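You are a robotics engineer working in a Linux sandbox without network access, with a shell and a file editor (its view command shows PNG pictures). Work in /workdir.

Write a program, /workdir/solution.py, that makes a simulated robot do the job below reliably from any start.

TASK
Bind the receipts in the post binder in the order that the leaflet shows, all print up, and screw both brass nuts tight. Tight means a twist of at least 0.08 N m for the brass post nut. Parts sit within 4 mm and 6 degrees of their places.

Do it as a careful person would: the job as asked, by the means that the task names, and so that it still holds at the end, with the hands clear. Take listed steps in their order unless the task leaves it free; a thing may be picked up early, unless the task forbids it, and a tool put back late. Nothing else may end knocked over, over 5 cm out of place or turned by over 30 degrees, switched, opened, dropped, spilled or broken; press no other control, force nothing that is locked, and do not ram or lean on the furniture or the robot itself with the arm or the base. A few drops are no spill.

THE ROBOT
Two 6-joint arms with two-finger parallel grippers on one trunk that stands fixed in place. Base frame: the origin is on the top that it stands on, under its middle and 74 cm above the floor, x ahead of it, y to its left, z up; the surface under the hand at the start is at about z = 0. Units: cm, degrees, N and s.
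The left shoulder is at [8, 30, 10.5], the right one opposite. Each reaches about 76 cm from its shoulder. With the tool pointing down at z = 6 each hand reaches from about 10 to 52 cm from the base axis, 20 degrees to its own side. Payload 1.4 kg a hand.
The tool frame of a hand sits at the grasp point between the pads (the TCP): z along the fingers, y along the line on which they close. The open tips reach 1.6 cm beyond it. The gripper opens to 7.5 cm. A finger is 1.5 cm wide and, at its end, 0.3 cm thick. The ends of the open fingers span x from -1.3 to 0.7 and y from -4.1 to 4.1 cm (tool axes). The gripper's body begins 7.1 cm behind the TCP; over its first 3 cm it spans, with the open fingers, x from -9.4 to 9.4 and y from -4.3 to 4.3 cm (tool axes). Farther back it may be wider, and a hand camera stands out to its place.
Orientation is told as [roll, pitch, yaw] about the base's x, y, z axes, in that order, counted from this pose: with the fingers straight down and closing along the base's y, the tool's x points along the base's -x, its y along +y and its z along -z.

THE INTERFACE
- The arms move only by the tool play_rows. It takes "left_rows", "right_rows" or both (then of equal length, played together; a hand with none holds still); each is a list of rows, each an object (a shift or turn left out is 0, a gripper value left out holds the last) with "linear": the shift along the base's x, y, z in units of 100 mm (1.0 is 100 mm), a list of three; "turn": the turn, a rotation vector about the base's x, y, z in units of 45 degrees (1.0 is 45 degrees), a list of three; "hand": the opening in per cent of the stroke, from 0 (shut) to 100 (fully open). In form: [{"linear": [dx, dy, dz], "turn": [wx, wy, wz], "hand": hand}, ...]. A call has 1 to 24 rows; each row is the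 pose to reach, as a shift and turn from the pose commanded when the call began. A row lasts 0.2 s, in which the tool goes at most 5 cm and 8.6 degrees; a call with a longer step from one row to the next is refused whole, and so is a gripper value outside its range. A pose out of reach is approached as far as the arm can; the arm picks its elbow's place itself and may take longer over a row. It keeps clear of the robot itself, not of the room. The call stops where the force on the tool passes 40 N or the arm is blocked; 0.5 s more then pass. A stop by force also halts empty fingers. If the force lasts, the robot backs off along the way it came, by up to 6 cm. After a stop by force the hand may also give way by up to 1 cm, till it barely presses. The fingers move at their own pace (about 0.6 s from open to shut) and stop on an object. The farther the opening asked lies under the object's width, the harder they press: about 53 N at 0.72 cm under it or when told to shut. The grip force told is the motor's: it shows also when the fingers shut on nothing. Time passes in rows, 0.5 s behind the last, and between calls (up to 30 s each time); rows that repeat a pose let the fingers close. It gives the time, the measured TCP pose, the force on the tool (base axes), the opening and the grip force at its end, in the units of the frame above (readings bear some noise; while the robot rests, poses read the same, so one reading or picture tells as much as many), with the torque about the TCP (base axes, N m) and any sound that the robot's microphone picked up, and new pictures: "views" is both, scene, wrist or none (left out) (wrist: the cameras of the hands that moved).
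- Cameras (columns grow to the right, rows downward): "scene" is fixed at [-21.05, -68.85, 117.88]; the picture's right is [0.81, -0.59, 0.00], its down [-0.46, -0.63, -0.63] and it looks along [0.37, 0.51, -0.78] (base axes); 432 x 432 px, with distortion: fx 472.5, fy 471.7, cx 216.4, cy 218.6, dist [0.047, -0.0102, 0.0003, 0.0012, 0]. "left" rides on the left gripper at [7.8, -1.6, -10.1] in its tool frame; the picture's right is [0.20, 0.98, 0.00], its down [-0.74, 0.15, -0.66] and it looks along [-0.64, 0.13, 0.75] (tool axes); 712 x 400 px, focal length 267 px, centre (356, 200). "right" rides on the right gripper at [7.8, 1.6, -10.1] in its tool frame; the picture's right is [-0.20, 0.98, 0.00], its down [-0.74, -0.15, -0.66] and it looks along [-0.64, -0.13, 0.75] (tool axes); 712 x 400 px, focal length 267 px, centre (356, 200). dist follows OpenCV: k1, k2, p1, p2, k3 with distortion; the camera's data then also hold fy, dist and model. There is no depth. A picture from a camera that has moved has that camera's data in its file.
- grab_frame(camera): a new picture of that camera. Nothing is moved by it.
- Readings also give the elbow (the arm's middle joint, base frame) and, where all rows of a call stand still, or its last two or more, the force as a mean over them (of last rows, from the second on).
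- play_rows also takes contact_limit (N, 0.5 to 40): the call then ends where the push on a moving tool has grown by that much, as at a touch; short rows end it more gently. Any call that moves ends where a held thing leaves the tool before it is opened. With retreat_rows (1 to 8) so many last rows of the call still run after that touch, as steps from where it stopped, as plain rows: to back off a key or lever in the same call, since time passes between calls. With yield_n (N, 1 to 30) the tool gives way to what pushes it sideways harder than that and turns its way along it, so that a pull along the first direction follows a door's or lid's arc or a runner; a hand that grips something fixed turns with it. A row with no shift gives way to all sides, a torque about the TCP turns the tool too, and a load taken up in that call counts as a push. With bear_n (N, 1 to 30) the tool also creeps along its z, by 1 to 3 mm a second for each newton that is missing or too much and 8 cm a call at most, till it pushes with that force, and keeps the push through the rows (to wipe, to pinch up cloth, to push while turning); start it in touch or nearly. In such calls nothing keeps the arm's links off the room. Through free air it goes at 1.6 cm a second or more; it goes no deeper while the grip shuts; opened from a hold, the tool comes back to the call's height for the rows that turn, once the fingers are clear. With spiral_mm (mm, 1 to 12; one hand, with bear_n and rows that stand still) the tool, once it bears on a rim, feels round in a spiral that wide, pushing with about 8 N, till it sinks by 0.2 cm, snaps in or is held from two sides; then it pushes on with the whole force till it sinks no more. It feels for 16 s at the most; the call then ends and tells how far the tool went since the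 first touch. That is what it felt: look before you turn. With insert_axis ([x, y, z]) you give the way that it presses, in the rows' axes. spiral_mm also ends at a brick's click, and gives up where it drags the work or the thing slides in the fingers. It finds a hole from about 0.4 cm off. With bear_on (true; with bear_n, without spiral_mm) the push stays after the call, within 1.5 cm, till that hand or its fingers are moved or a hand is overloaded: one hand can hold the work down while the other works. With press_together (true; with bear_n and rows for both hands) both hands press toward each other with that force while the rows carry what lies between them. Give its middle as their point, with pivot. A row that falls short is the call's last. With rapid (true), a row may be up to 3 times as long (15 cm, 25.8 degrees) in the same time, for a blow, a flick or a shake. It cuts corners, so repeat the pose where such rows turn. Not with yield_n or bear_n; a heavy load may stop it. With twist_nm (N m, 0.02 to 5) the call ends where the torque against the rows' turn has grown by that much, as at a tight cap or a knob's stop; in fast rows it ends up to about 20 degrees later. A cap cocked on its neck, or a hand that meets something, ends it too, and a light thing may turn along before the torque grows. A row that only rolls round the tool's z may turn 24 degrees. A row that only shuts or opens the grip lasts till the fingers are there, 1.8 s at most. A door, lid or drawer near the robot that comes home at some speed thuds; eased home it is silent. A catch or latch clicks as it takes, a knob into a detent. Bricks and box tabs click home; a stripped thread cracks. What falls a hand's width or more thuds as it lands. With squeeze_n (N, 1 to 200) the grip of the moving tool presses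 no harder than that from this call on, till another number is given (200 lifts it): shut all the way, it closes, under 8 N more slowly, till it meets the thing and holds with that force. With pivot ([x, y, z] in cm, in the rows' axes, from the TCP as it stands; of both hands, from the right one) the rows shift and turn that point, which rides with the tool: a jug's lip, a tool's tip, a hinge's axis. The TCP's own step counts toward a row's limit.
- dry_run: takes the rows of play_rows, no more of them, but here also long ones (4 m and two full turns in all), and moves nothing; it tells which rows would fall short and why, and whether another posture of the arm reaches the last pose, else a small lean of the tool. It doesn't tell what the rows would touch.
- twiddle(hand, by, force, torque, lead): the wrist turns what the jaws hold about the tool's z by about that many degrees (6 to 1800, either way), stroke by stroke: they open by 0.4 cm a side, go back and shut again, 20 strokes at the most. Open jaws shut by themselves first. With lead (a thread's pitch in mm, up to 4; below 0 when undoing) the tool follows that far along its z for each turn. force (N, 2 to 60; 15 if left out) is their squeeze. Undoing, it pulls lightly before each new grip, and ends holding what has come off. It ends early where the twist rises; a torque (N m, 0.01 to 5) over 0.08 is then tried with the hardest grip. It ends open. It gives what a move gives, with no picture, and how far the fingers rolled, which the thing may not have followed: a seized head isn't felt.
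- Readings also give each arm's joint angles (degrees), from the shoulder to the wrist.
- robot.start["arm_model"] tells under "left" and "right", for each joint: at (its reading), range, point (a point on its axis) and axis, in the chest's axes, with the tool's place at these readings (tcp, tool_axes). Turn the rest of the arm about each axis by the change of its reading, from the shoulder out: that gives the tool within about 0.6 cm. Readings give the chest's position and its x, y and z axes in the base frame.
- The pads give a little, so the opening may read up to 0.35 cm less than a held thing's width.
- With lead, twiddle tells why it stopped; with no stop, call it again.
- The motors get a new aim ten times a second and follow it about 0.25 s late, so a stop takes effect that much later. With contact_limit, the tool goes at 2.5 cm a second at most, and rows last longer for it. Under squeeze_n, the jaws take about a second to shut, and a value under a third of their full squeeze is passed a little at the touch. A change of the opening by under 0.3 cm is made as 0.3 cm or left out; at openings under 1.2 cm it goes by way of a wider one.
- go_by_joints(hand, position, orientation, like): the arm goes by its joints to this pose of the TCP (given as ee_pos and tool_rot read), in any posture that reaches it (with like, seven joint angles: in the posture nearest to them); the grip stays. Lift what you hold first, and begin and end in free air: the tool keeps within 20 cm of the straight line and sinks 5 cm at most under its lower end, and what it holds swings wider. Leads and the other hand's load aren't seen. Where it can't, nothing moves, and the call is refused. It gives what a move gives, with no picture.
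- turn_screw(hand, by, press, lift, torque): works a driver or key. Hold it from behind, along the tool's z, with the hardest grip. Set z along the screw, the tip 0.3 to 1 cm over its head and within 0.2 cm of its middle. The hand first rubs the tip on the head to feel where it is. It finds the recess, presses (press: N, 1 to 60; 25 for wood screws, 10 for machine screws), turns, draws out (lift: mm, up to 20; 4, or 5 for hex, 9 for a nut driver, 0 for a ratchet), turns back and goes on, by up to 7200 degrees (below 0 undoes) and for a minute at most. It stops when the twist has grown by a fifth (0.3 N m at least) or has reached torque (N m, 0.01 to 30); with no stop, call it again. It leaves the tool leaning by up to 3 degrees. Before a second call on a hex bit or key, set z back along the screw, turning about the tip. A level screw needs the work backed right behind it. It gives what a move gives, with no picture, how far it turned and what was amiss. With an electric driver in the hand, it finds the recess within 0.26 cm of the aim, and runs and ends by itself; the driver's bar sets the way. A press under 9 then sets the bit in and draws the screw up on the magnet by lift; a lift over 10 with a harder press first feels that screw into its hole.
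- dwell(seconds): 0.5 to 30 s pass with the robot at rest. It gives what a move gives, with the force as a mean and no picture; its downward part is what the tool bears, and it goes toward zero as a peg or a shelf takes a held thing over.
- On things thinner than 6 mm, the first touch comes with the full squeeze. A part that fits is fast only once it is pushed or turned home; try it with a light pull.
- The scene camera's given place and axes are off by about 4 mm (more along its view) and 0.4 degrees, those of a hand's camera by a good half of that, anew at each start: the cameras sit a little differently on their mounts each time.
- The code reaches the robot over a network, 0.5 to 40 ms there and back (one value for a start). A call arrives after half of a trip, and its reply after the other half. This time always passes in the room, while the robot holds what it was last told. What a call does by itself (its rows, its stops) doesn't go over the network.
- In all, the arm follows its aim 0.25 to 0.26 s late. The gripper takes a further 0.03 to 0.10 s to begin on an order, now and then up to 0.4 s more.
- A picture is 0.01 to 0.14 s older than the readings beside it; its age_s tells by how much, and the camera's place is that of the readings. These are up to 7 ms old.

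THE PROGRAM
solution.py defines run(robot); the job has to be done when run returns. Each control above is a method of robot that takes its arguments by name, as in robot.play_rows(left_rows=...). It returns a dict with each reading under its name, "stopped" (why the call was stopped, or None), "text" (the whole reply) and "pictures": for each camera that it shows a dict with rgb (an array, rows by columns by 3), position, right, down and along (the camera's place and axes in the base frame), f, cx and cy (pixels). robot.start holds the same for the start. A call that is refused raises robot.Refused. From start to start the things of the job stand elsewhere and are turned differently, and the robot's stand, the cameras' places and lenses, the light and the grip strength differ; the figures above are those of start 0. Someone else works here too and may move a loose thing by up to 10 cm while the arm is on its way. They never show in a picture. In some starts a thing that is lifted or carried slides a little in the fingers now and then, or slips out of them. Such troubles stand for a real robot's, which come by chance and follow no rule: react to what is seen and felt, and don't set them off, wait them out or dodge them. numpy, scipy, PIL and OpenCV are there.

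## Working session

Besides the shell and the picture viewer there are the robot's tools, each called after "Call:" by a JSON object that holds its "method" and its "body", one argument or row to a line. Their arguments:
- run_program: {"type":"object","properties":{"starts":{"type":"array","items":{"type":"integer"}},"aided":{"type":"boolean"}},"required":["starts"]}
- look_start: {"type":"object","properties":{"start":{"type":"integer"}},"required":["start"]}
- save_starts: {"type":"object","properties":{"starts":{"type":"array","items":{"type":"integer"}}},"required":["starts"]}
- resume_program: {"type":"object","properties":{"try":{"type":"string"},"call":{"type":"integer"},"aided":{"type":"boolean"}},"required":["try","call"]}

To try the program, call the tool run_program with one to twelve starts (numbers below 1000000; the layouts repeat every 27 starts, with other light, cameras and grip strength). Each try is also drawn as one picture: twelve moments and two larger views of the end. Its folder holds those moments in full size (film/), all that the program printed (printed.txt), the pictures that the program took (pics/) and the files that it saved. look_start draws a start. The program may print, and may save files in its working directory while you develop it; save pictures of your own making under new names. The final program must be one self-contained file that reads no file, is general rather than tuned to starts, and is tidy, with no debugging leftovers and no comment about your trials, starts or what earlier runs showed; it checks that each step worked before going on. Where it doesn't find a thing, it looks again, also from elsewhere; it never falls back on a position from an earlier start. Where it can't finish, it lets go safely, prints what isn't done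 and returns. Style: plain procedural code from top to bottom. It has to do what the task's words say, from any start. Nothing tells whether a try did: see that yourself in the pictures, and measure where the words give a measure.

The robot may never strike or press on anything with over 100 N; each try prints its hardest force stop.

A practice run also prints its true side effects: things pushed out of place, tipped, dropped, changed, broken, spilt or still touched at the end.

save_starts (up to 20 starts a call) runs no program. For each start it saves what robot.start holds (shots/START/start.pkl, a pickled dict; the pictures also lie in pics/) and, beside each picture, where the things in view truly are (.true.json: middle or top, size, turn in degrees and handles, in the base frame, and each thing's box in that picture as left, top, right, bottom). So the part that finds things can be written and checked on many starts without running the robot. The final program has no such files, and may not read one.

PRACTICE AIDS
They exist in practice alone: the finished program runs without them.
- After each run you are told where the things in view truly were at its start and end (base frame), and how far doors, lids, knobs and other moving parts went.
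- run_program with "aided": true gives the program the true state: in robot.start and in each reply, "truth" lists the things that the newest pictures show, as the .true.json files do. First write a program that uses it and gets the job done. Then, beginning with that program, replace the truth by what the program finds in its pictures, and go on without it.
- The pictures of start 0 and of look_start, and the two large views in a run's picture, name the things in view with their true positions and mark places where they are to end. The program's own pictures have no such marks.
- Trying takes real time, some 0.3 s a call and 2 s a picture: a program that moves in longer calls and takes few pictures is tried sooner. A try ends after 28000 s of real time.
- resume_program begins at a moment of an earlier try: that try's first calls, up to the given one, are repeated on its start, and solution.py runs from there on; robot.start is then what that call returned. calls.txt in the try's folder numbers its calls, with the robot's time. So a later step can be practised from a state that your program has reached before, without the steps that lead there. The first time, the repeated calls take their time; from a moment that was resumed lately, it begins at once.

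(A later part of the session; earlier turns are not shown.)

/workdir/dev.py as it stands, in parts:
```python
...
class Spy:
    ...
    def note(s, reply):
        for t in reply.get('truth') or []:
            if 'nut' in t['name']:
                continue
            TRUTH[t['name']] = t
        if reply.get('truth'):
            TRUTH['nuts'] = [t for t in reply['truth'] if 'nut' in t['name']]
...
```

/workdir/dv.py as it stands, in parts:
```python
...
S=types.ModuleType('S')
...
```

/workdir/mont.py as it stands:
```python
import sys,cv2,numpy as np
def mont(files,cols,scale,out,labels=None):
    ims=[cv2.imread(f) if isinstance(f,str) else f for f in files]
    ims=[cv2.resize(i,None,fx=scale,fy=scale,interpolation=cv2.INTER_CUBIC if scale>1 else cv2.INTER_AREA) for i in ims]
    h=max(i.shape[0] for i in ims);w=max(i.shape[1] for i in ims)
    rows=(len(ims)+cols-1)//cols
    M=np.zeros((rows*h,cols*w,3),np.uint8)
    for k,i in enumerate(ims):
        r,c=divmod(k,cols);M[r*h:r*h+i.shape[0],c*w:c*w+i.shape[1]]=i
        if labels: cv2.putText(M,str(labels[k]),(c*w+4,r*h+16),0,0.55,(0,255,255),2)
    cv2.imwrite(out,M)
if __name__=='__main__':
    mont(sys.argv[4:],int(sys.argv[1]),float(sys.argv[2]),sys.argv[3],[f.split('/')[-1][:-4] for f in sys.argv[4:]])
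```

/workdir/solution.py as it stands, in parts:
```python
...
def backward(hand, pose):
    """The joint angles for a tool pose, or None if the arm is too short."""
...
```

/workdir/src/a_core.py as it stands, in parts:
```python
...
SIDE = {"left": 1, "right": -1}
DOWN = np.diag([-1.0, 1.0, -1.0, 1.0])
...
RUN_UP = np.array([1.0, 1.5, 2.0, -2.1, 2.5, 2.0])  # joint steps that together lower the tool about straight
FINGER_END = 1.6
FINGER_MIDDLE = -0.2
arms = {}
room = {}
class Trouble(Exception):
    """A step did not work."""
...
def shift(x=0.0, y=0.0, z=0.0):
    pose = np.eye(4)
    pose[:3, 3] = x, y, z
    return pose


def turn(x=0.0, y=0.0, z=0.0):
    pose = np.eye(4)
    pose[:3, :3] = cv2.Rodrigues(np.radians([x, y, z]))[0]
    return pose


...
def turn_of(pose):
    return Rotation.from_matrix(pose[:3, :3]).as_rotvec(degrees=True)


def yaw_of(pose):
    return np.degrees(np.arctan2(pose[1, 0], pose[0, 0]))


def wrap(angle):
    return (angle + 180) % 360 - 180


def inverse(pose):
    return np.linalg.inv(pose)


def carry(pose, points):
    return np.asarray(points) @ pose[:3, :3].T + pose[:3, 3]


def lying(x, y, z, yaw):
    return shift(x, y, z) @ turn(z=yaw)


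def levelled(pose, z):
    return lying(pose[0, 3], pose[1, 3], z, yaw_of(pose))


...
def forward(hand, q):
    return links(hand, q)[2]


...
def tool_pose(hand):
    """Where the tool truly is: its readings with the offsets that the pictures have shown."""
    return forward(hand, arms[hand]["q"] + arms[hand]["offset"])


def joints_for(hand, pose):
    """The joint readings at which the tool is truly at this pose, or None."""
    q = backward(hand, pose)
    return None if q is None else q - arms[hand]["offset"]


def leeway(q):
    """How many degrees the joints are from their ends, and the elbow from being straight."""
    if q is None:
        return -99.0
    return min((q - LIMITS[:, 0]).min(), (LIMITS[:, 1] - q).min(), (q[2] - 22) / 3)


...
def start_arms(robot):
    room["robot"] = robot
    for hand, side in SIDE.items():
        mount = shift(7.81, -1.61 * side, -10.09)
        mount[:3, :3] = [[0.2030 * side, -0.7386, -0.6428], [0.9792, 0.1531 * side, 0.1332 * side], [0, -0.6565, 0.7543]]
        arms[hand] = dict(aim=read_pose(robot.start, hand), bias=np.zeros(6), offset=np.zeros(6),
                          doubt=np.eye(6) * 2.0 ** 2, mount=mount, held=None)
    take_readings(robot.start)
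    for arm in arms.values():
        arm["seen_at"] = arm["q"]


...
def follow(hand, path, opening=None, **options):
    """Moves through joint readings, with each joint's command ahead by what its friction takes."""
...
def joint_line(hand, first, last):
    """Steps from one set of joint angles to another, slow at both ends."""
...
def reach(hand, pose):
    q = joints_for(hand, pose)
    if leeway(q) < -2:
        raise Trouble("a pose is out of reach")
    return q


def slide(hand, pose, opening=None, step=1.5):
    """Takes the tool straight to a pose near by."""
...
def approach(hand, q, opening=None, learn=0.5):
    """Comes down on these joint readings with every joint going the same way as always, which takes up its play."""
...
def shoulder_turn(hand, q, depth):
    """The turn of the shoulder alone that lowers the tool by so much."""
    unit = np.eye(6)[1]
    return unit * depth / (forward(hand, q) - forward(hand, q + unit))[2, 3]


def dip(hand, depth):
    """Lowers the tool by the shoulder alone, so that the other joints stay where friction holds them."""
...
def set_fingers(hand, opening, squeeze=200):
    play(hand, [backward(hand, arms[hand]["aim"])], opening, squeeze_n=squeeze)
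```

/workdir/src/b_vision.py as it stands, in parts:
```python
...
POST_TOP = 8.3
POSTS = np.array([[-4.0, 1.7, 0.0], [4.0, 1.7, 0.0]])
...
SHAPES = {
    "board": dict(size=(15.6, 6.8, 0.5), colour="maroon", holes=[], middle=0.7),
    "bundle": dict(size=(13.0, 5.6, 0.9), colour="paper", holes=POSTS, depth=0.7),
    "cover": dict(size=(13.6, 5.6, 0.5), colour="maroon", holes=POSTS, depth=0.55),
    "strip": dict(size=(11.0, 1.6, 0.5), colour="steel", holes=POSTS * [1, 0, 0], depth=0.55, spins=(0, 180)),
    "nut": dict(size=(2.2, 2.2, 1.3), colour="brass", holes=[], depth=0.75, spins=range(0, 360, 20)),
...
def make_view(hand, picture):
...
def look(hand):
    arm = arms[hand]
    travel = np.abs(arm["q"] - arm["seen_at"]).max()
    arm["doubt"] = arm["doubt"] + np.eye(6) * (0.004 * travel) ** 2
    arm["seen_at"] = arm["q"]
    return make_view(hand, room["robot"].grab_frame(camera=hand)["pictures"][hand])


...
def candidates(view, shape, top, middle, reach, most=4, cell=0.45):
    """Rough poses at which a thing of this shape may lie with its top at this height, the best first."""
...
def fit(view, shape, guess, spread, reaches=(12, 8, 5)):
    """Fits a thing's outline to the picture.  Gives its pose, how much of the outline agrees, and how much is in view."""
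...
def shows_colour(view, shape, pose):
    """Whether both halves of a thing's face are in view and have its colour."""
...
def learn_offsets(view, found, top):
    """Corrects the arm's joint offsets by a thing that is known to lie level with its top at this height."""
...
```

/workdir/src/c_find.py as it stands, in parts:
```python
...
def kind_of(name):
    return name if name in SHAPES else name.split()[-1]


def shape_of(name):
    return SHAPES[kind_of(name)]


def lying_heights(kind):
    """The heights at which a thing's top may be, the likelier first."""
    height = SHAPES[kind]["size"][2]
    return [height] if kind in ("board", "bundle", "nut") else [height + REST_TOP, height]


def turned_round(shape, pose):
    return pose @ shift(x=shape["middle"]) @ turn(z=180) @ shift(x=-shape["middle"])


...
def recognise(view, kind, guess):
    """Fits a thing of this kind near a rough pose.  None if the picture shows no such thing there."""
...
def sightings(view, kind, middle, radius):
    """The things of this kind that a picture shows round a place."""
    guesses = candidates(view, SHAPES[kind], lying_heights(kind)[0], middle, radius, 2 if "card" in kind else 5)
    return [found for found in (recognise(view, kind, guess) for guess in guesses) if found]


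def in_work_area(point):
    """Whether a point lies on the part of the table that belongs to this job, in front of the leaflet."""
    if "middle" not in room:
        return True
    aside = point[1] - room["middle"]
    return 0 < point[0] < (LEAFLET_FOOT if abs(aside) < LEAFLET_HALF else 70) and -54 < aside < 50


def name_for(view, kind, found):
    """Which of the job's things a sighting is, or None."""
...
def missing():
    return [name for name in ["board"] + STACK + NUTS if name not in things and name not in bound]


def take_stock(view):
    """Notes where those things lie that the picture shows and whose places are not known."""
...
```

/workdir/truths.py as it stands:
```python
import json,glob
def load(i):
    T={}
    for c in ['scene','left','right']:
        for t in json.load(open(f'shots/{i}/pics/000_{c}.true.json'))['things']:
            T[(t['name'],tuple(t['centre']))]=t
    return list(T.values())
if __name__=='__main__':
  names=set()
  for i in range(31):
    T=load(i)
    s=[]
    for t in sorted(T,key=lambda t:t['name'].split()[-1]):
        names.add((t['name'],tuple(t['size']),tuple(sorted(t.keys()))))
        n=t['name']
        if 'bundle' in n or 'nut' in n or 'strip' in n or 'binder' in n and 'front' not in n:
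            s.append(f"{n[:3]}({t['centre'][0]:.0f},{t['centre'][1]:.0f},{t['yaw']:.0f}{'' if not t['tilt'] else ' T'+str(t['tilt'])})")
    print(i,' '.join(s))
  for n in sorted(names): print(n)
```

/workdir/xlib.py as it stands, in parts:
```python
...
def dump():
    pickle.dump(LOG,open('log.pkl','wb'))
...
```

```bash
cd /workdir; cat > src/d_plan.py <<'E'


# ---------------------------------------------------------------- ways through the room

BOARD_TOP = SHAPES["board"]["size"][2]
CRUISE = 13.5
BODY = np.array([(x, y, z) for x in (-1, 0.6) for y in (-3.9, -2, 0, 2, 3.9) for z in (FINGER_END, -2.5)]
                + [(x, y, -7.1) for x in (-9.4, -6, -3, 0, 3) for y in (-4.3, 0, 4.3)]
                + [(x, y, z) for x, z in ((9.4, -8.7), (10.8, -10.4), (6.2, -11.5)) for y in (-3.8, 0, 3.8)])
PILLARS = [(6, 30, 7.0, 17), (6, -30, 7.0, 17), (0, 0, 6.0, 200)]  # the robot's own shoulders and trunk: x, y, radius, height


def stack_height():
    """The height of what is on the posts, above the board."""
    return sum(shape_of(name)["size"][2] for name in bound if name not in NUTS)


def footprint(name):
    length, width, height = shape_of(name)["size"]
    length += 2.8 * ("card" in name)
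    return np.array([(x, y, -height) for x in np.linspace(-length / 2, length / 2, 7) for y in (-width / 2, 0, width / 2)])


def gap_to(points, pose, name):
    """How far, seen from above, these points are from a thing."""
    shape = shape_of(name)
    local = carry(inverse(pose), points)[:, :2] - [shape["middle"], 0]
    return (np.abs(local) - np.array(shape["size"][:2]) / 2).max(axis=1).min()


def is_clear(points, floor=-1.0, at_binder=False):
    """Whether these points keep off the table, the robot's trunk, the leaflet and the binder."""
    x, y, z = points.T
    hit = z < floor
    for middle_x, middle_y, radius, height in PILLARS:
        hit |= (np.hypot(x - middle_x, y - middle_y) < radius) & (z < height)
    if "middle" in room:
        hit |= (np.abs(y - room["middle"]) < LEAFLET_HALF) & (x > LEAFLET_FOOT - 1 + z / 2)
    if "board" in things and not at_binder:
        along, across, up = carry(inverse(things["board"]), points).T
        margin = 0.3 if floor < 0 else 2.5
        hit |= (np.abs(along - 0.7) < 7.3 + margin) & (np.abs(across) < 2.8 + margin) & (up < stack_height() + 1)
        hit |= (np.hypot(np.abs(along) - 4, across - 1.7) < 1.7 + margin) & (up < POST_TOP + 0.3)
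    return not hit.any()


def leaned(hand, pose):
    """The pose, with the fingers tilted away from the shoulder as far as it takes to reach it."""
    outward = np.degrees(np.arctan2(pose[1, 3] - 30 * SIDE[hand], pose[0, 3] - 6))
    for lean in range(0, 40, 2):
        tilted = turn(z=outward) @ turn(y=-lean) @ turn(z=-outward) @ pose
        tilted[:3, 3] = pose[:3, 3]
        if leeway(joints_for(hand, tilted)) > 1.5:
            return tilted
    return None


def raised(hand, q, height, furthest):
    """Joint readings for the tool at this height above where it is at q, drawn in as far as need be."""
    pose = forward(hand, q + arms[hand]["offset"])
    outward = pose[:2, 3] - [6, 30 * SIDE[hand]]
    radius = np.linalg.norm(outward)
    for inward in np.arange(max(radius - furthest, 0), 40, 2.0):
        higher = leaned(hand, shift(*-outward / radius * inward, max(height - pose[2, 3], 0)) @ pose)
        if higher is not None and np.linalg.norm(turn_of(higher @ inverse(pose))) < 5 + inward:
            return joints_for(hand, higher)
    return q


def travel(hand, pose, opening=None):
    """Takes the tool to a pose in free air, by the lowest way that keeps it and what it holds clear of things."""
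    arm = arms[hand]
    first, last = arm["q"], reach(hand, pose)
    points = BODY if arm["holds"] is None else np.vstack([BODY, carry(arm["grasped"], footprint(arm["holds"]))])
    up, down = (raised(hand, q, CRUISE, 99) for q in (first, last))
    out, back = (raised(hand, q, CRUISE + 1, 30) for q in (first, last))
    for stops in ([], [down], [up], [up, down], [up, out, back, down]):
        corners = [first, *stops, last]
        path = [q for a, b in zip(corners, corners[1:]) if np.abs(a - b).max() > 0.01 for q in joint_line(hand, a, b)]
        if all(is_clear(carry(forward(hand, q + arm["offset"]), points), floor=2.8) for q in path[1:-2]):
            break
    if not follow(hand, path, opening):
        raise Trouble("a move was stopped")


def facing(hand, bearing, radius, height, lean=0):
    """The pose at this bearing from the shoulder, counted outward."""
    return shift(6, 30 * SIDE[hand], height) @ turn(z=SIDE[hand] * bearing) @ shift(x=radius) @ turn(y=-lean) @ DOWN


def make_way_for(hand):
    """Moves the other arm aside."""
    other = "left" if hand == "right" else "right"
    beside = SIDE[other] * room.get("middle", 0) + 25
    aside = leaned(other, facing(other, np.clip(np.degrees(np.arctan2(beside, 19)), 0, 70), 19, 13))
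    if np.linalg.norm((tool_pose(other) - aside)[:3, 3]) > 5:
        travel(other, aside)


def survey():
    """Looks over the table until the places of all things are known."""
    lookouts = [(hand, bearing, 16, 12.5, -8) for hand in SIDE for bearing in (-15, -45)]
    for hand in ("right", "left"):
        lookouts += [(hand, bearing, 32, 13.5, 0) for bearing in (-30, 0, -60, 35, 70)]
        lookouts += [(hand, bearing, 16, 12.5, -8) for bearing in (25, 60, 90, -80)]
    lookouts += [(hand, bearing, 39, 13.5, 10) for hand in SIDE for bearing in (-75, -45, -15, 15, 45)]
    for hand, bearing, radius, height, lean in lookouts:
        if not missing():
            return
        if bearing > 0 and "middle" not in room or not in_work_area(facing(hand, bearing, radius + 8, 0)[:3, 3]):
            continue
        make_way_for(hand)
        travel(hand, leaned(hand, facing(hand, bearing, radius, height, lean)), opening=0)
        take_stock(look(hand))


# ---------------------------------------------------------------- choosing a grip

LEANS = (0, 8, 16, 24, 32, -10)


def opening_for(name):
    return min(shape_of(name)["size"][1] + 2.2, 7.2)


def grip_on(name, spin, lean, along=0.0):
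    """The tool's pose in a thing's frame.  It leans about the line on which the fingers close."""
    depth = shape_of(name)["depth"] - (0 if name in NUTS else 0.75 * abs(np.sin(np.radians(lean))))
    return shift(along, 0, -depth) @ turn(z=spin) @ turn(y=-lean) @ DOWN @ shift(-FINGER_MIDDLE, 0, -FINGER_END)


def strain(hand, name, pose, grip, lifts=(0, 4.5), at_binder=False, least=4.0):
    """How awkward a thing is to hold at this pose and so far above it.  Gives the least of that among its like poses, and that pose."""
    best = (np.inf, pose)
    reach_out = opening_for(name) / 2 + 0.3
    for spin in shape_of(name)["spins"]:
        like = pose @ turn(z=spin)
        tools = [shift(z=lift) @ like @ grip for lift in lifts]
        room_left = min(leeway(joints_for(hand, tool)) for tool in tools)
        if room_left < least or not is_clear(carry(tools[0], BODY), at_binder=at_binder):
            continue
        cost = 60 / min(room_left, 20) + abs(joints_for(hand, tools[0])[5]) / 50
        if not at_binder:
            tips = carry(tools[0], [(x, y, FINGER_END) for x in (-1, 0.6) for y in (-reach_out, reach_out)])
            gap = min(gap_to(tips, things[other], other) for other in things if other != name)
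            cost += 60 * np.clip(0.6 - gap, 0, 1)
        best = min(best, (cost, like), key=lambda pair: pair[0])
    return best


def seat_of(name):
    """A thing's pose in the binder's frame when it has gone down the posts; a nut's when it starts on its stud."""
    if name in NUTS:
        return shift(*POSTS[NUTS.index(name)]) @ shift(z=POST_TOP - BOARD_TOP + 0.85)
    return shift(0, 1.7 * (name == "strip"), stack_height() + shape_of(name)["size"][2])


def rise_to_tips(name):
    """How far above its seat a thing is when it touches the tips of the studs."""
    return POST_TOP - BOARD_TOP + shape_of(name)["size"][2] - seat_of(name)[2, 3]


def grips_for_binder(name):
    """The grips with which a hand can put a thing on the posts: cost, hand, grip and the thing's pose on the binder."""
    choices = []
    for hand in SIDE:
        binder = arms[hand].get("binder", things["board"])
        for spin in (0, 180) if len(shape_of(name)["spins"]) == 1 else (0,):
            for lean in LEANS:
                grip = grip_on(name, spin, lean)
                cost, pose = strain(hand, name, binder @ seat_of(name), grip, (0.3, rise_to_tips(name) + 1.6), at_binder=True)
                if cost < np.inf:
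                    choices.append((cost + abs(lean) / 2, hand, grip, inverse(binder) @ pose))
    return sorted(choices, key=lambda choice: choice[0])


def grips_for_moving(name):
    """The grips with which a hand can lift a thing from where it lies: cost, hand and grip."""
    choices = []
    for hand in SIDE:
        for spin in (0, 180) if len(shape_of(name)["spins"]) == 1 else (0,):
            for along in (0, -2, 2, -4, 4) if "bundle" in name else (0,):
                for lean in LEANS:
                    grip = grip_on(name, spin, lean, along)
                    cost = strain(hand, name, things[name], grip)[0] + abs(lean) / 2 + 3 * abs(along)
                    if cost < np.inf:
                        choices.append((cost, hand, grip))
    return sorted(choices, key=lambda choice: choice[0])


def free_spots(name, near):
    """Poses on the bare table where a thing could be laid down, the nearest to a point first."""
    others = [(pose, other) for other, pose in things.items() if other != name] + [(pose, "cover") for pose in room["rests"]]
    places = [(x, room["middle"] + y) for x in np.arange(14, 47, 3.0) for y in np.arange(-45, 16, 3.0)]
    for x, y in sorted(places, key=lambda place: np.linalg.norm(place - near)):
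        for yaw in range(0, 360, 30) if len(shape_of(name)["spins"]) == 1 else range(0, 360 // len(shape_of(name)["spins"]), 30):
            pose = lying(x, y, shape_of(name)["size"][2], yaw)
            points = carry(pose, footprint(name))
            if is_clear(points) and all(gap_to(points, *other) > 3 for other in others):
                yield pose


def plan_relay(name, binder_grips):
    """A hand, a grip and a spot to move a thing to, from which it can be taken with a grip fit for the binder."""
    first_grips = grips_for_moving(name)[:12]
    best, count = (np.inf,), 0
    for spot in free_spots(name, things[name][:2, 3]) if first_grips else []:
        onward = min(cost + strain(hand, name, spot, grip, least=8)[0] for cost, hand, grip, _ in binder_grips[:4])
        for cost, hand, grip in first_grips if onward < best[0] else []:
            laying, pose = strain(hand, name, spot, grip)
            best = min(best, (onward + cost + laying, hand, grip, pose), key=lambda plan: plan[0])
        count += best[0] < np.inf
        if count > 25:
            break
    return best[1:]
E
cat > src/e_task.py <<'E'


# ---------------------------------------------------------------- picking up and laying down

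def find_again(view, name, radius):
    """The pose of a thing that the picture shows near where it was last seen, or None."""
    kind, last = kind_of(name), things[name]
    found = [one for one in [recognise(view, kind, last)] if one] or sightings(view, kind, last[:3, 3], radius)
    found = [one for one in found if kind != "bundle" or name_for(view, kind, one) == name]
    if kind == "nut":
        others = [things[other] for other in NUTS + ["board"] if other != name and other in things]
        found = [one for one in found if all(np.linalg.norm((one["pose"] - other)[:2, 3]) > 2.0 for other in others)]
    if not found:
        return None
    found = min(found, key=lambda one: np.linalg.norm((one["pose"] - last)[:2, 3]))
    top = min(lying_heights(kind), key=lambda height: abs(height - found["pose"][2, 3]) - 0.5 * (abs(height - last[2, 3]) < 0.5))
    if kind != "nut":
        learn_offsets(view, found, top)
    return levelled(found["pose"], top if kind == "nut" else found["pose"][2, 3])


def pick(hand, name, grip):
    """Takes a thing with this grip and lifts it a little."""
    arm = arms[hand]
    for count in range(4):
        cost, pose = strain(hand, name, things[name], grip, least=1.5)
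        if cost == np.inf:
            raise Trouble("another grip is needed")
        above = leaned(hand, shift(z=4.5) @ pose @ grip)
        if count == 0:
            travel(hand, shift(z=1.5) @ above if leeway(joints_for(hand, shift(z=1.5) @ above)) > 0 else above, opening_for(name))
        approach(hand, reach(hand, above), learn=0.7)
        seen = find_again(look(hand), name, 8)
        if seen is None:
            travel(hand, forward(hand, raised(hand, arm["q"], CRUISE, 40) + arm["offset"]) @ shift(x=2))
            seen = find_again(look(hand), name, 14)
        if seen is None:
            del things[name]
            raise Trouble("it is not where it was")
        moved, things[name] = np.linalg.norm((seen - things[name])[:3, 3]), seen
        if moved < 1.3:
            break
    cost, pose = strain(hand, name, things[name], grip, least=1.5)
    if cost == np.inf or moved >= 1.3:
        raise Trouble("another grip is needed")
    on_table = shape_of(name)["depth"] > pose[2, 3] - 0.3
    for _ in range(3):
        approach(hand, reach(hand, pose @ grip), learn=0 if on_table else 0.4)
        error = (tool_pose(hand) - pose @ grip)[:3, 3]
        if abs(error[2]) < (0.5 if on_table else 0.17):
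            break
    set_fingers(hand, 0)
    if abs(arm["width"] - shape_of(name)["size"][1] + 0.1) > 0.35:
        set_fingers(hand, opening_for(name))
        slide(hand, above)
        raise Trouble("the fingers missed it")
    arm["holds"], arm["grasped"] = name, inverse(tool_pose(hand)) @ pose
    room["moved"].add(name)
    del things[name]
    slide(hand, leaned(hand, shift(z=4.5) @ pose @ grip))
    check_hold(hand)


def check_hold(hand):
    arm = arms[hand]
    if abs(arm["width"] - shape_of(arm["holds"])["size"][1] + 0.1) > 0.45:
        raise Trouble("it slipped out of the fingers")


def fingertip_depth(hand):
    """How far the fingertips reach below the bottom of what they hold, if they do."""
    arm = arms[hand]
    tips = carry(inverse(arm["grasped"]), [(-0.95, 0, FINGER_END), (0.55, 0, FINGER_END)])
    return max(-tips[:, 2].min() - shape_of(arm["holds"])["size"][2], 0)


def lay_down(hand, spot):
    """Lays what the hand holds on the table at this pose."""
    arm = arms[hand]
    name, tool = arm["holds"], shift(z=fingertip_depth(hand)) @ spot @ inverse(arm["grasped"])
    above = leaned(hand, shift(z=4.5) @ tool)
    if above is None:
        raise Trouble("the spot is out of reach")
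    travel(hand, above)
    check_hold(hand)
    approach(hand, reach(hand, tool), learn=0)
    set_fingers(hand, opening_for(name))
    arm["holds"], things[name] = None, spot
    slide(hand, above)


# ---------------------------------------------------------------- the binder

HOVER = 0.6  # the gap between a thing and the studs before it is dipped onto them
CAPTURE = 0.12  # how far off a hole may be and still find its stud


def see_binder(view, guess, names):
    """The binder's pose, if the picture shows it with these things on the posts; else None."""
    sheets = [name for name in names if name not in NUTS + ["strip"]]
    top = sheets[-1] if sheets else "board"
    shape, height = dict(shape_of(top), holes=[]), sum(shape_of(name)["size"][2] for name in sheets)
    expected = guess @ shift(z=height)
    for rough in [expected] + candidates(view, shape, expected[2, 3], expected[:3, 3], 13, 2):
        if abs(wrap(yaw_of(rough) - yaw_of(guess))) > 90:
            rough = turned_round(shape, rough)
        found = fit(view, shape, rough, [1, 1, 0.7, 2, 2, 5])
        note("top", top, found, expected)
        if found["agree"] > 0.65 and found["seen"] > 0.4 and shows_colour(view, shape, found["pose"]):
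            if learn_offsets(view, found, BOARD_TOP + height):
                return find_studs(view, levelled(found["pose"], found["pose"][2, 3] - height), height)
    return None


def find_studs(view, binder, height):
    return binder


def keep_station(hand, binder):
    """Notes the binder's pose together with the arm's corrections, which hold best round there."""
    arm = arms[hand]
    arm["binder"] = things["board"] = binder
    arm["station"] = {key: arm[key] for key in ("offset", "doubt", "seen_at", "bias")}


def measure_binder(hand, tool, opening):
    """Looks at the binder with the empty hand at this pose in the binder's frame."""
    arm = arms[hand]
    arm.update(arm.get("station", {}))
    binder, lift = arm.get("binder", things["board"]), 0 if "binder" in arm else 2.0
    for _ in range(4):
        pose = leaned(hand, shift(z=lift) @ binder @ tool)
        if pose is None:
            raise Trouble("the binder is out of reach")
        travel(hand, forward(hand, reach(hand, pose) - RUN_UP * [0, 1, 1, 0, 0, 0] + arm["offset"]), opening)
        approach(hand, reach(hand, pose))
        seen = see_binder(look(hand), binder, bound)
        if seen is None:
            lift += 2.5
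            continue
        keep_station(hand, seen)
        if lift == 0 and np.linalg.norm((seen - binder)[:3, 3]) < 1.0:
            return
        binder, lift = seen, 0
    raise Trouble("the binder is not to be seen")


def see_held(hand):
    """Measures how the held thing sits in the fingers."""
    arm = arms[hand]
    check_hold(hand)
    view = look(hand)
    spread = [0.3, 0.1, 0.3, 1, 3, 0.1] if arm["holds"] in NUTS else [1, 0.3, 0.5, 2, 4, 2]
    found = fit(view, shape_of(arm["holds"]), tool_pose(hand) @ arm["grasped"], spread)
    note("held", arm["holds"], found, tool_pose(hand) @ arm["grasped"])
    if found["agree"] < 0.6:
        raise Trouble("it is not to be seen in the fingers")
    arm["grasped"] = inverse(tool_pose(hand)) @ found["pose"]
    return view


def thread(hand, seat):
    """Gets the held thing's holes over the studs, trying about until it sinks."""
    arm = arms[hand]
    name = arm["holds"]
    arm.update(arm["station"])
    touching = arm["binder"] @ seat @ shift(z=rise_to_tips(name))
    holes = np.zeros((1, 3)) if name in NUTS else shape_of(name)["holes"]
    above = leaned(hand, shift(z=HOVER + 1.7) @ touching @ inverse(arm["grasped"]))
    if above is None:
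        raise Trouble("the posts are out of reach")
    travel(hand, above)
    steps = np.arange(-0.5, 0.51, 0.05)
    errors = np.array([(x, y) for x in steps for y in steps])
    belief = np.exp(-(errors ** 2).sum(axis=1) / (2 * 0.08 ** 2)) + 0.03 * np.exp(-(errors ** 2).sum(axis=1) / (2 * 0.22 ** 2))

    def caught(offsets):
        return np.linalg.norm(errors[:, None] - offsets, axis=2).max(axis=1) < CAPTURE

    for attempt in range(16):
        see_held(hand)
        chances = np.array([belief @ caught(error[None]) for error in errors])
        q = reach(hand, shift(*errors[chances.argmax()]) @ touching @ inverse(arm["grasped"]))
        for _ in range(5):
            approach(hand, q - shoulder_turn(hand, q, HOVER), learn=0.4)
            gap = (tool_pose(hand) @ arm["grasped"] - touching)[2, 3]
            landing = forward(hand, arm["q"] + arm["offset"] + shoulder_turn(hand, arm["q"], gap)) @ arm["grasped"]
            offsets = (carry(landing, holes) - carry(touching, holes))[:, :2]
            if gap > 0.2 and belief @ caught(offsets) > 0.6 * chances.max():
                break
        dip(hand, gap + 1.0)
        sunk = (touching - tool_pose(hand) @ arm["grasped"])[2, 3]
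        note("dip", name, offsets, gap, sunk)
        if name in NUTS and sunk > 0.3:
            return
        if sunk > 0.5:
            dip(hand, 1.2)
            sunk = (touching - tool_pose(hand) @ arm["grasped"])[2, 3]
            note("dip on", name, sunk)
            if sunk > min(1.3, rise_to_tips(name) - 0.5):
                return
        belief = belief * (1 - 0.8 * caught(offsets))
        dip(hand, -sunk - HOVER - 0.8)
    raise Trouble("the holes do not find the studs")


def lower(hand, seat):
    """Carries the held thing down the posts, lets go and rises again."""
    arm = arms[hand]
    name, depth = arm["holds"], fingertip_depth(hand)
    tool = arm["binder"] @ seat @ shift(z=depth + 0.2 if depth > 0 else -0.1) @ inverse(arm["grasped"])
    behind = -carry(inverse(tool) @ arm["binder"], POSTS + [0, 0, POST_TOP - BOARD_TOP])[:, 2].min()
    if name not in NUTS:
        slide(hand, shift(z=max(behind - 6.5, 0)) @ tool, step=0.8)
    note("lowered", name, tool)
    set_fingers(hand, opening_for(name))
    arm["holds"] = None
    slide(hand, leaned(hand, shift(z=rise_to_tips(name) + HOVER + 0.8) @ tool))


def bind(name):
    """Takes a thing one step towards its place on the posts."""
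    if name not in things:
        survey()
    if name not in things or "board" not in things:
        raise Trouble("it is not to be found")
    grips = grips_for_binder(name)
    if not grips:
        raise Trouble("the binder is out of reach")
    costs = [cost + strain(hand, name, things[name], grip)[0] for cost, hand, grip, _ in grips]
    if min(costs) == np.inf:
        plan = plan_relay(name, grips)
        if not plan:
            raise Trouble("it is out of reach")
        hand, grip, spot = plan
        note("relay", name, hand, grip, spot)
        make_way_for(hand)
        pick(hand, name, grip)
        lay_down(hand, spot)
        return
    _, hand, grip, seat = grips[int(np.argmin(costs))]
    note("plan", name, hand, grip, seat)
    make_way_for(hand)
    measure_binder(hand, seat @ shift(z=rise_to_tips(name) + HOVER + 0.8) @ grip, opening_for(name))
    pick(hand, name, grip)
    thread(hand, seat)
    lower(hand, seat)
    binder = see_binder(look(hand), arms[hand]["binder"], bound + [name])
    if binder is None:
        raise Trouble("it is not to be seen on the posts")
    keep_station(hand, binder)
    bound.append(name)


def prepare(robot):
    start_arms(robot)
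    room.update({"moved": set(), "rests": [], "no nut": []})
    for hand in SIDE:
        take_stock(make_view(hand, robot.start["pictures"][hand]))
    for hand in SIDE:
        slide(hand, leaned(hand, shift(z=3) @ tool_pose(hand)))
        travel(hand, forward(hand, raised(hand, arms[hand]["q"], CRUISE + 1, 19) + arms[hand]["offset"]))
E
sed -i 's/mount=mount, held=None)/mount=mount, holds=None)/' src/a_core.py
cat > t8.py <<'E'
from dv import *
import truths
S.note=lambda *a:None
def nm(t):
    n=t['name'];return 'nut' if 'nut' in n else n.split()[0]+' bundle' if 'bundle' in n else 'board' if 'back' in n else 'cover' if 'front' in n else 'strip' if 'strip' in n else n.split()[0]+' card' if 'tab card' in n else None
def desc(g): 
    z=g[:3,2];return '%s%d%s'%('F' if g[0,0]>0 else 'n',round(np.degrees(np.arcsin(z[0]*-np.sign(g[0,0])))),'' if abs(g[0,3])<1.5 else '@%.0f'%g[0,3])
Y={0:2.4,1:-2.6,2:-12.6,3:7.4,4:-17.6,5:27.4,6:17.4,7:17.4,8:-12.6,10:7.4,11:37.4,14:-22.6,17:37.4,21:-22.6,23:-22.6,25:12.4}
for i in range(27):
    T=truths.load(i);S.start_arms(types.SimpleNamespace(start=pickle.load(open('/workdir/shots/0/start.pkl','rb'))));S.things.clear();S.bound.clear()
    c=[t for t in T if nm(t)=='orange card'];yb=round((c[0]['centre'][1]-29-2.4)/5)*5+2.4 if c else Y[i]
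    S.room.update({'moved':set(),'rests':[],'no nut':[],'middle':yb+.7});S.things['board']=S.lying(32.5,yb+.7,.5,-90)
    for n,(x,y) in {'blue card':(25,20),'yellow card':(25,28.5),'green card':(25,37),'red card':(47,20.5),'orange card':(47,29),'cover':(47,37.5)}.items(): S.things[n]=S.lying(x-.7,yb+y,1.5,0)
    k=0
    for t in T:
        n=nm(t)
        if n=='nut': n=S.NUTS[k%2];k+=1
        if n and n!='board': S.things[n]=S.lying(*t['centre'][:2],t['foot_top_z'][1],t['yaw'])@S.shift(x=-.7*('card' in n))
    S.room['rests']=[p for n,p in S.things.items() if 'card' in n or n in('cover','strip')]
    out=[];t0=time.time()
    for n in S.STACK+S.NUTS:
        if n not in S.things: continue
        G=S.grips_for_binder(n);s=''
        for _ in range(2):
            C=[c+S.strain(h,n,S.things[n],g)[0] for c,h,g,_ in G]
            if min(C)<np.inf: c,h,g,seat=G[int(np.argmin(C))];s+=h[0].upper()+desc(g)+('!' if min(C)>45 else '');break
            p=S.plan_relay(n,G)
            if not p: s+='NONE';break
            s+=p[0][0].upper()+desc(p[1])+'>';S.things[n]=p[2]
        out.append(s);del S.things[n];S.bound.append(n)
    print(i,round(yb),' '.join(out),'%.0fs'%(time.time()-t0))
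E
python3 t8.py
```

```text
0 2 Ln0 Rn0>RF16 Ln8 Rn-10>RF16 Ln8 NONE Ln8 Ln8 Ln0 Rn0>RF16 Ln8 Rn24 Rn16 Rn8 1s
1 -8 Ln0>RF0 RF0 Ln16 Rn0>RF0 RF0 RF0 Ln16 Ln16 Ln0>RF0 RF0 Ln16 Rn8 Rn16 Rn16 2s
2 -18 Ln32 Rn0 Ln32 RF0 Rn0 Rn8 Ln32 RF0 Ln32 RF0 Ln32 Rn8 Rn0 Rn0 0s
3 7 Ln0 Rn0>RF16 Ln8 Ln0 NONE RF16 Ln0 RF24 NONE Ln32 Ln8 Ln0 Rn32 Rn16 1s
4 -13 NONE RF8 Ln24 Rn-10 RF0 RF0 Ln24 RF0 RF0 RF0 Ln24 Rn0 Rn16 Rn0 1s
5 22 Ln0 RF32>Ln0 Ln8 Ln0 Ln0 Ln8 Ln8 LF0 Ln0 Ln0 Ln24 Ln0 NONE Rn32 1s
6 12 Ln0 Rn0>Ln24 Ln8 RF24@3>Ln16 Ln0 Rn0>Ln0 Ln0 LF-10 Ln0 LF16>Ln0 Ln8 Ln0 Rn32 Ln8 2s
7 12 Ln0 Ln16 Ln8 LF-10 NONE RF24 Ln0 Ln0 Ln0 Ln8 Ln8 Ln0 Ln8 Rn24 0s
8 -18 Ln0>RF0 Rn0 Ln32 RF0 Rn0 RF0 Ln32 RF-10 RF-10 Rn0 Ln32 Rn0 Rn16 1s
9 2 Ln8 RF16 Ln8 Rn0>Ln8 Ln-10>Ln8 Rn16>RF16 Ln8 Rn0>Ln8 NONE Rn0>RF16 Ln8 Ln24 Ln8 Rn8 2s
10 2 Ln8 Rn0>RF16 Ln8 Ln8 Ln0 RF16 Ln8 RF16 Ln-10>Ln8 Rn8>RF16 Ln8 Ln8 Ln8 NONE 1s
11 37 Ln0 LF0 Ln32>Ln0 Ln0 Ln0 NONE Ln8 Ln-10@2>Ln0 Ln0 Ln0 NONE Ln0 Ln8 Ln16 1s
12 -8 NONE RF0 Ln16 RF0 Ln16 RF0 Ln16 RF0 Ln-10>RF0 Rn0>RF0 Ln16 Ln24 Rn8 Rn0 1s
13 2 Ln-10>Ln8 Rn16@-5>RF8 Ln8 Ln8 Ln8 Rn0>RF16 Ln8 Ln8 Ln-10>Ln8 Ln24 Ln8 Ln16 Ln8 Rn16 1s
14 -28 Rn0 RF0 Rn24 Rn0 Rn0 Rn0 Rn8 Rn-10 Rn0 Rn32@-5>Rn0 Ln8>RF0 Rn0 Rn0 Rn16 1s
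15 -8 Ln-10>RF0 RF0 Ln16 Rn0>RF0 Ln16 RF0 Ln16 RF0 Ln-10>RF0 Rn0>RF0 Ln16 Rn16 NONE Rn32 2s
16 -8 Ln16 RF0 Ln16 Rn-10>RF0 RF16 RF0 Ln16 RF0 Ln0>RF0 Rn16>RF0 Ln16 Rn16 Rn8 Rn0 1s
17 32 Ln0 LF-10@-2>LF0 Ln24 LF0 Ln0 Ln0 Ln8 NONE Ln0 LF0 NONE Ln0 Ln0 Ln32 1s
18 2 Ln0 Rn0>RF16 Ln8 Rn0>RF16 Ln-10>RF8 RF16 Ln8 Ln8 NONE Ln24 Ln8 NONE Ln0 Rn8 1s
19 -8 Ln16 Rn0>RF0 Ln16 RF0 RF0 Rn0>RF0 Ln16 RF0 Ln-10>RF0 RF0 Ln16 Rn24 Rn8 Rn24 1s
20 -8 Ln16 Rn8>RF0 Ln16 Rn0@-2>RF0 Ln16 RF-10>RF0 Ln16 LF0>RF0 Ln16 Rn0>RF0 Ln16 Rn0 Rn8 Rn0 2s
21 -28 RF0 Rn8 Rn24 RF0 Rn0 Rn0 Rn8 NONE Rn0 RF0 Ln32>RF0 Rn0 Rn32 Rn0 1s
22 7 Ln0 RF16 Ln8 Rn0>Ln16 NONE RF16 Ln8 Ln0 Ln-10>Ln0 RF16 Ln8 Ln8 Rn32 Rn16 1s
23 -28 Rn0 RF32 Rn24 Rn0 Rn0 Rn0 Rn8 Rn-10@4>Rn0 Rn0 Rn0 Ln24>RF0 Rn0 Rn0 Rn0 1s
24 2 NONE RF16 Ln8 Rn0>RF16 NONE RF16 Ln8 Rn0>Ln0 NONE RF16 Ln8 NONE Rn16 Rn8 1s
25 7 Ln0 RF16 Ln8 Rn-10>RF16 NONE Rn24>RF16 Ln8 Ln0 NONE RF16 Ln8 Ln0 Ln0 Rn16 1s
26 7 Ln0 RF16 Ln8 Ln16 Ln0 RF-10@-2>RF16 Ln8 Rn0>Ln0 Ln0 RF16 Ln8 Ln0 Rn24 Rn16 1s
```

```bash
cd /workdir; python3 - <<'E'
import truths
for i in range(27):
    T=truths.load(i);print(i,' '.join(f"{t['name'][:3]}{'R' if 'rest' in t['name'] else ''}({t['centre'][0]:.0f},{t['centre'][1]:.0f},{t['yaw']:.0f})" for t in sorted(T,key=lambda t:t['centre'][0]) if 'card' in t['name'] or 'binder' in t['name']))
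E
cat > dev.py <<'E'


# ---- DEV
import pickle, time, traceback
np.set_printoptions(precision=2, suppress=True, linewidth=200)
TRUTH = {}
LOG = []
class Spy:
    def __init__(s, r):
        s.r = r; s.start = r.start; s.n = 0; s.note(r.start); s.last = r.start
    def note(s, reply):
        for t in reply.get('truth') or []:
            if 'nut' not in t['name']: TRUTH[t['name']] = t
        if reply.get('truth'):
            TRUTH['nuts'] = [t for t in reply['truth'] if 'nut' in t['name']]
    def __getattr__(s, name):
        def call(**k):
            reply = getattr(s.r, name)(**k); s.n += 1; s.note(reply)
            if name not in ('grab_frame', 'dry_run'): s.last = reply
            extra = [l for l in reply['text'].split('\n') if not l.startswith(('left', 'right', 'chest', 'time_s'))]
            if name not in ('grab_frame', 'dry_run') and (extra or reply['stopped']): say('   !!', name, reply['stopped'], extra)
            return reply
        return call
OUT = open('notes.txt', 'w')
def say(*a):
    R = room.get('robot'); print('[%d %.0fs]' % (R.n, R.last['time_s']) if R else '', *a, file=OUT, flush=True)
_look = look
def look(hand):
    import sys
    v = _look(hand); a = arms[hand]
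    LOG.append(dict(n=room['robot'].n, hand=hand, q=v['q'], offset=a['offset'].copy(), doubt=a['doubt'].copy(), width=a['width'], tag=sys._getframe(1).f_code.co_name, truth=dict(TRUTH),
                    things=dict(things), bound=list(bound), holds=a['holds'], grasped=a.get('grasped'), binder=a.get('binder')))
    pickle.dump(LOG, open('log.pkl', 'wb'))
    return v
def tname(name):
    return {'board': 'binder back board', 'cover': 'binder front cover', 'strip': 'steel clamp strip'}.get(name, name.replace(' card', ' tab card').replace(' bundle', ' banded receipt bundle'))
def show(name):
    if 'nut' in name: return ' '.join(f"N{t['centre']} y{t['yaw']} t{t['tilt']} z{t['foot_top_z']}" for t in TRUTH.get('nuts', []))
    t = TRUTH.get(tname(name)); return f"T{t['centre'][:2]} y{t['yaw']} t{t['tilt']} z{t['foot_top_z']}" if t else ''
def pp(p): return f"{p[:3,3]} {turn_of(p @ DOWN if p[2,2] < 0 else p)}"
def force(hand):
    r = room['robot'].last; return f"F {r[hand+'_ft_force']} T {r[hand+'_torque']} w {r[hand+'_gripper_width']} g {r[hand+'_grasp_force']}"
def note(tag, name, *a):
    if tag in ('top', 'held'):
        e = inverse(a[1]) @ a[0]['pose']; say(tag, name, 'ag %.2f seen %.2f' % (a[0]['agree'], a[0]['seen']), 'd', pp(e), show(name), show('board') if tag == 'top' and name != 'board' else '')
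    elif tag in ('plan', 'relay'):
        g = a[1]; say('==', tag, name, a[0], 'flip' if g[0, 0] > 0 else 'straight', 'lean %.0f' % np.degrees(np.arcsin(g[0, 2] * -np.sign(g[0, 0]))), 'along %.0f' % g[0, 3], pp(a[2]), 'from', pp(things[name]))
    elif tag == 'dip':
        say(tag, a[0].ravel(), 'gap %.2f sunk %.2f' % a[1:])
    elif tag == 'lowered':
        h = [h for h in arms if arms[h]['holds']][0]; say(tag, (tool_pose(h) - a[0])[:3, 3], force(h))
    else: say(tag, name, *[pp(x) if getattr(x, 'shape', 0) == (4, 4) else np.round(x, 2) if not isinstance(x, str) else x for x in a])
def checkpoint():
    pickle.dump((arms, things, bound, {k: v for k, v in room.items() if k != 'robot'}), open('state_%d.pkl' % room['robot'].n, 'wb'))
def restore(robot, run, n):
    start_arms(Spy(robot)); room['robot'].n = n
    a, t, b, r = pickle.load(open(f'/workdir/runs/{run}/state_{n}.pkl', 'rb')); arms.update(a); things.update(t); bound[:] = b; room.update(r)
E
cat > mk <<'E'
#!/bin/bash
cd /workdir; cat src/[a-e]_*.py dev.py "$@" > solution.py; python3 -m py_compile solution.py
E
cat > r1.py <<'E'
def run(robot):
    t0 = time.time(); prepare(Spy(robot)); survey(); say('surveyed', len(LOG), missing(), '%.0f s' % (time.time() - t0), 'cpu %.0f' % time.process_time())
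    for n, p in things.items(): say(n, pp(p), show(n))
    for h in arms: say(h, arms[h]['offset'])
    h = 'left'
    for lean in (0, -10, 10):
        for r in (10, 12, 14, 16, 18):
            p = facing(h, -20, r, 2.3, lean); a = arms[h]['aim']
            t = room['robot'].dry_run(left_rows=[{'linear': ((p - a)[:3, 3] / 10).tolist(), 'turn': (turn_of(p @ inverse(a)) / 45).tolist()}])
            say('dry', lean, r, '%.0f' % leeway(backward(h, p)), is_clear(carry(p, BODY)), t['text'][:200])
    try:
        for name in STACK[:4]:
            for _ in range(3):
                checkpoint(); bind(name)
                if name in bound: break
    except Trouble: say(traceback.format_exc())
    checkpoint(); say('end %.0f s' % (time.time() - t0), 'cpu %.0f' % time.process_time())
E
./mk r1.py
```

```text
0 gre(24,40,9) carR(25,31,-81) yel(26,31,9) blu(27,22,9) red(46,23,-11) carR(47,32,-101) ora(48,31,-11) bin(48,40,-11)
1 blu(22,13,-8) yel(23,21,-8) gre(25,30,-8) bin(46,30,0) carR(46,22,-90) ora(47,22,0) red(47,13,0)
2 gre(20,23,29) yel(24,16,29) bin(45,19,-1) red(46,2,-1) ora(46,10,-1)
3 carR(21,32,-91) blu(22,24,-1) yel(22,32,-1) gre(22,41,-1) carR(46,36,-92) red(46,27,-2) bin(46,44,-2) ora(46,36,-2)
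4 blu(23,5,-8) yel(24,14,-8) gre(26,22,-8) bin(47,23,-1) red(47,6,-1) ora(47,14,-1)
5 gre(15,61,23) yel(18,53,23) blu(22,45,23) bin(32,27,-90) bin(46,60,0) ora(47,52,0) red(47,43,0)
6 blu(27,35,-6) yel(28,43,-6) gre(29,52,-6) bin(32,17,-90) bin(46,52,0) red(47,35,0) ora(47,43,0)
7 gre(20,50,3) yel(21,41,3) blu(21,33,3) bin(32,17,-90) red(46,35,-5) ora(47,43,-5) bin(47,52,-5)
8 gre(29,25,1) yel(29,16,1) blu(29,7,1) bin(46,20,0) ora(47,12,0) red(47,3,0)
9 carR(21,31,-94) blu(22,22,-4) yel(22,31,-4) gre(22,39,-4) bin(46,40,0) carR(46,32,-90) ora(47,32,0) red(47,23,0)
10 gre(23,42,11) carR(24,34,-79) yel(24,34,11) blu(26,25,11) bin(45,41,3) carR(46,32,-87) ora(46,32,3) red(47,24,3)
11 gre(15,65,12) yel(17,57,12) blu(19,48,12) bin(32,37,-90) red(46,56,-9) ora(48,64,-9) bin(48,73,-9)
12 gre(22,33,6) carR(22,24,-84) yel(23,24,6) blu(24,16,6) bin(46,30,0) carR(46,22,-90) ora(47,22,0) red(47,13,0)
13 gre(21,40,19) carR(23,32,-71) yel(23,32,19) blu(26,24,19) bin(46,40,0) carR(46,32,-90) ora(47,32,0) red(47,23,0)
14 gre(17,11,22) yel(20,3,22) blu(24,-5,22) bin(46,10,0) ora(47,2,0) red(47,-7,0)
15 blu(23,16,-4) carR(23,25,-94) yel(24,25,-4) gre(24,34,-4) carR(46,23,-91) bin(47,32,-1) red(47,14,-1) ora(47,23,-1)
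16 blu(20,15,-25) carR(23,23,-115) yel(23,23,-25) gre(27,31,-25) red(46,15,-9) carR(47,24,-99) ora(48,24,-9) bin(48,32,-9)
17 gre(15,68,17) carR(17,60,-73) yel(18,60,17) blu(20,52,17) bin(46,71,1) ora(47,62,1) red(47,54,1)
18 carR(21,32,-86) gre(21,41,4) yel(22,32,4) blu(22,24,4) bin(46,40,0) carR(46,32,-90) ora(47,32,0) red(47,23,0)
19 carR(23,26,-117) yel(24,26,-27) gre(28,33,-27) bin(46,30,0) carR(46,22,-90) ora(47,22,0) red(47,13,0)
20 blu(27,15,-8) carR(28,24,-98) yel(28,23,-8) gre(30,32,-8) carR(45,20,-91) bin(45,29,-1) red(46,12,-1) ora(46,20,-1)
21 blu(17,-10,-12) yel(19,-2,-12) gre(21,6,-12) bin(46,10,0) ora(47,2,0) red(47,-7,0)
22 blu(20,23,-30) carR(23,30,-120) yel(24,30,-30) gre(28,38,-30) red(47,26,-6) carR(47,35,-96) ora(48,35,-6) bin(48,43,-6)
23 gre(17,12,10) yel(18,3,10) blu(20,-5,10) bin(46,11,-1) red(47,-6,-1) ora(47,3,-1)
24 blu(18,20,-8) carR(19,29,-98) yel(19,29,-8) gre(21,37,-8) bin(46,40,0) carR(46,32,-90) ora(47,32,0) red(47,23,0)
25 blu(19,24,-3) yel(20,33,-3) gre(20,42,-3) bin(32,12,-90) bin(46,45,0) carR(46,37,-90) ora(47,37,0) red(47,28,0)
26 carR(27,30,-87) gre(27,38,3) yel(27,30,3) blu(28,21,3) carR(46,35,-93) red(47,26,-3) bin(47,44,-3) ora(47,35,-3)
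```

Call:
{"method": "run_program", "body": {
  "starts": [0],
  "aided": true
}}

```text
start 0: the program ran to its end; ended at 447 s after 246 calls; force stops 0; side effects: none; picture: runs/016_start0/film.png
truly, at the start (base frame, cm): green tab card middle [24.2, 39.5, 1.4], turned 9.0 degrees; green banded receipt bundle middle [39.1, -38.7, 0.5], turned 35.0 degrees; orange tab card middle [47.6, 31.4, 1.4], turned -11.0 degrees; orange banded receipt bundle middle [22.5, -25.1, 0.5], turned 23.0 degrees; blue tab card middle [26.8, 22.5, 1.4], turned 9.0 degrees; blue banded receipt bundle middle [61.9, -27.4, 0.5], turned 103.0 degrees; red tab card middle [46.0, 23.0, 1.4], turned -11.0 degrees; red banded receipt bundle middle [17.6, 0.3, 0.5], turned -56.0 degrees; yellow tab card middle [25.5, 31.0, 1.4], turned 9.0 degrees; yellow banded receipt bundle middle [41.6, -14.4, 0.5], turned 10.0 degrees; binder front cover middle [48.5, 40.0, 1.6], turned -11.0 degrees; steel clamp strip middle [49.0, -3.0, 1.6], turned -117.0 degrees; brass post nut middle [45.6, -24.4, 0.7], turned -151.0 degrees; brass post nut middle [37.8, -26.4, 0.7], turned -145.0 degrees; card rest middle [46.9, 31.6, 0.7], turned -101.0 degrees; card rest middle [24.8, 30.9, 0.7], turned -81.0 degrees
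truly, at the end (base frame, cm): orange tab card middle [32.4, 2.4, 1.9], turned -90.0 degrees; orange banded receipt bundle middle [32.5, 3.0, 2.4], turned -91.0 degrees; blue tab card middle [26.8, 22.5, 1.4], turned 9.0 degrees; blue banded receipt bundle middle [61.9, -27.4, 0.5], turned 103.0 degrees; red tab card middle [46.0, 23.0, 1.4], turned -11.0 degrees; red banded receipt bundle middle [17.6, 0.3, 0.5], turned -56.0 degrees; yellow tab card middle [25.5, 31.0, 1.4], turned 9.0 degrees; yellow banded receipt bundle middle [41.6, -14.4, 0.5], turned 10.0 degrees; binder front cover middle [48.5, 40.0, 1.6], turned -11.0 degrees; steel clamp strip middle [49.0, -3.0, 1.6], turned -117.0 degrees; brass post nut middle [45.6, -24.4, 0.7], turned -151.0 degrees; brass post nut middle [37.8, -26.4, 0.7], turned -145.0 degrees; binder back board middle [32.5, 2.5, 4.1], turned -90.0 degrees; small black stamp middle [23.0, 51.5, 2.9], turned -83.0 degrees; small orange stamp middle [23.0, 58.5, 2.9], turned -90.0 degrees; small red stamp middle [30.5, 51.5, 2.9], turned -83.0 degrees
```

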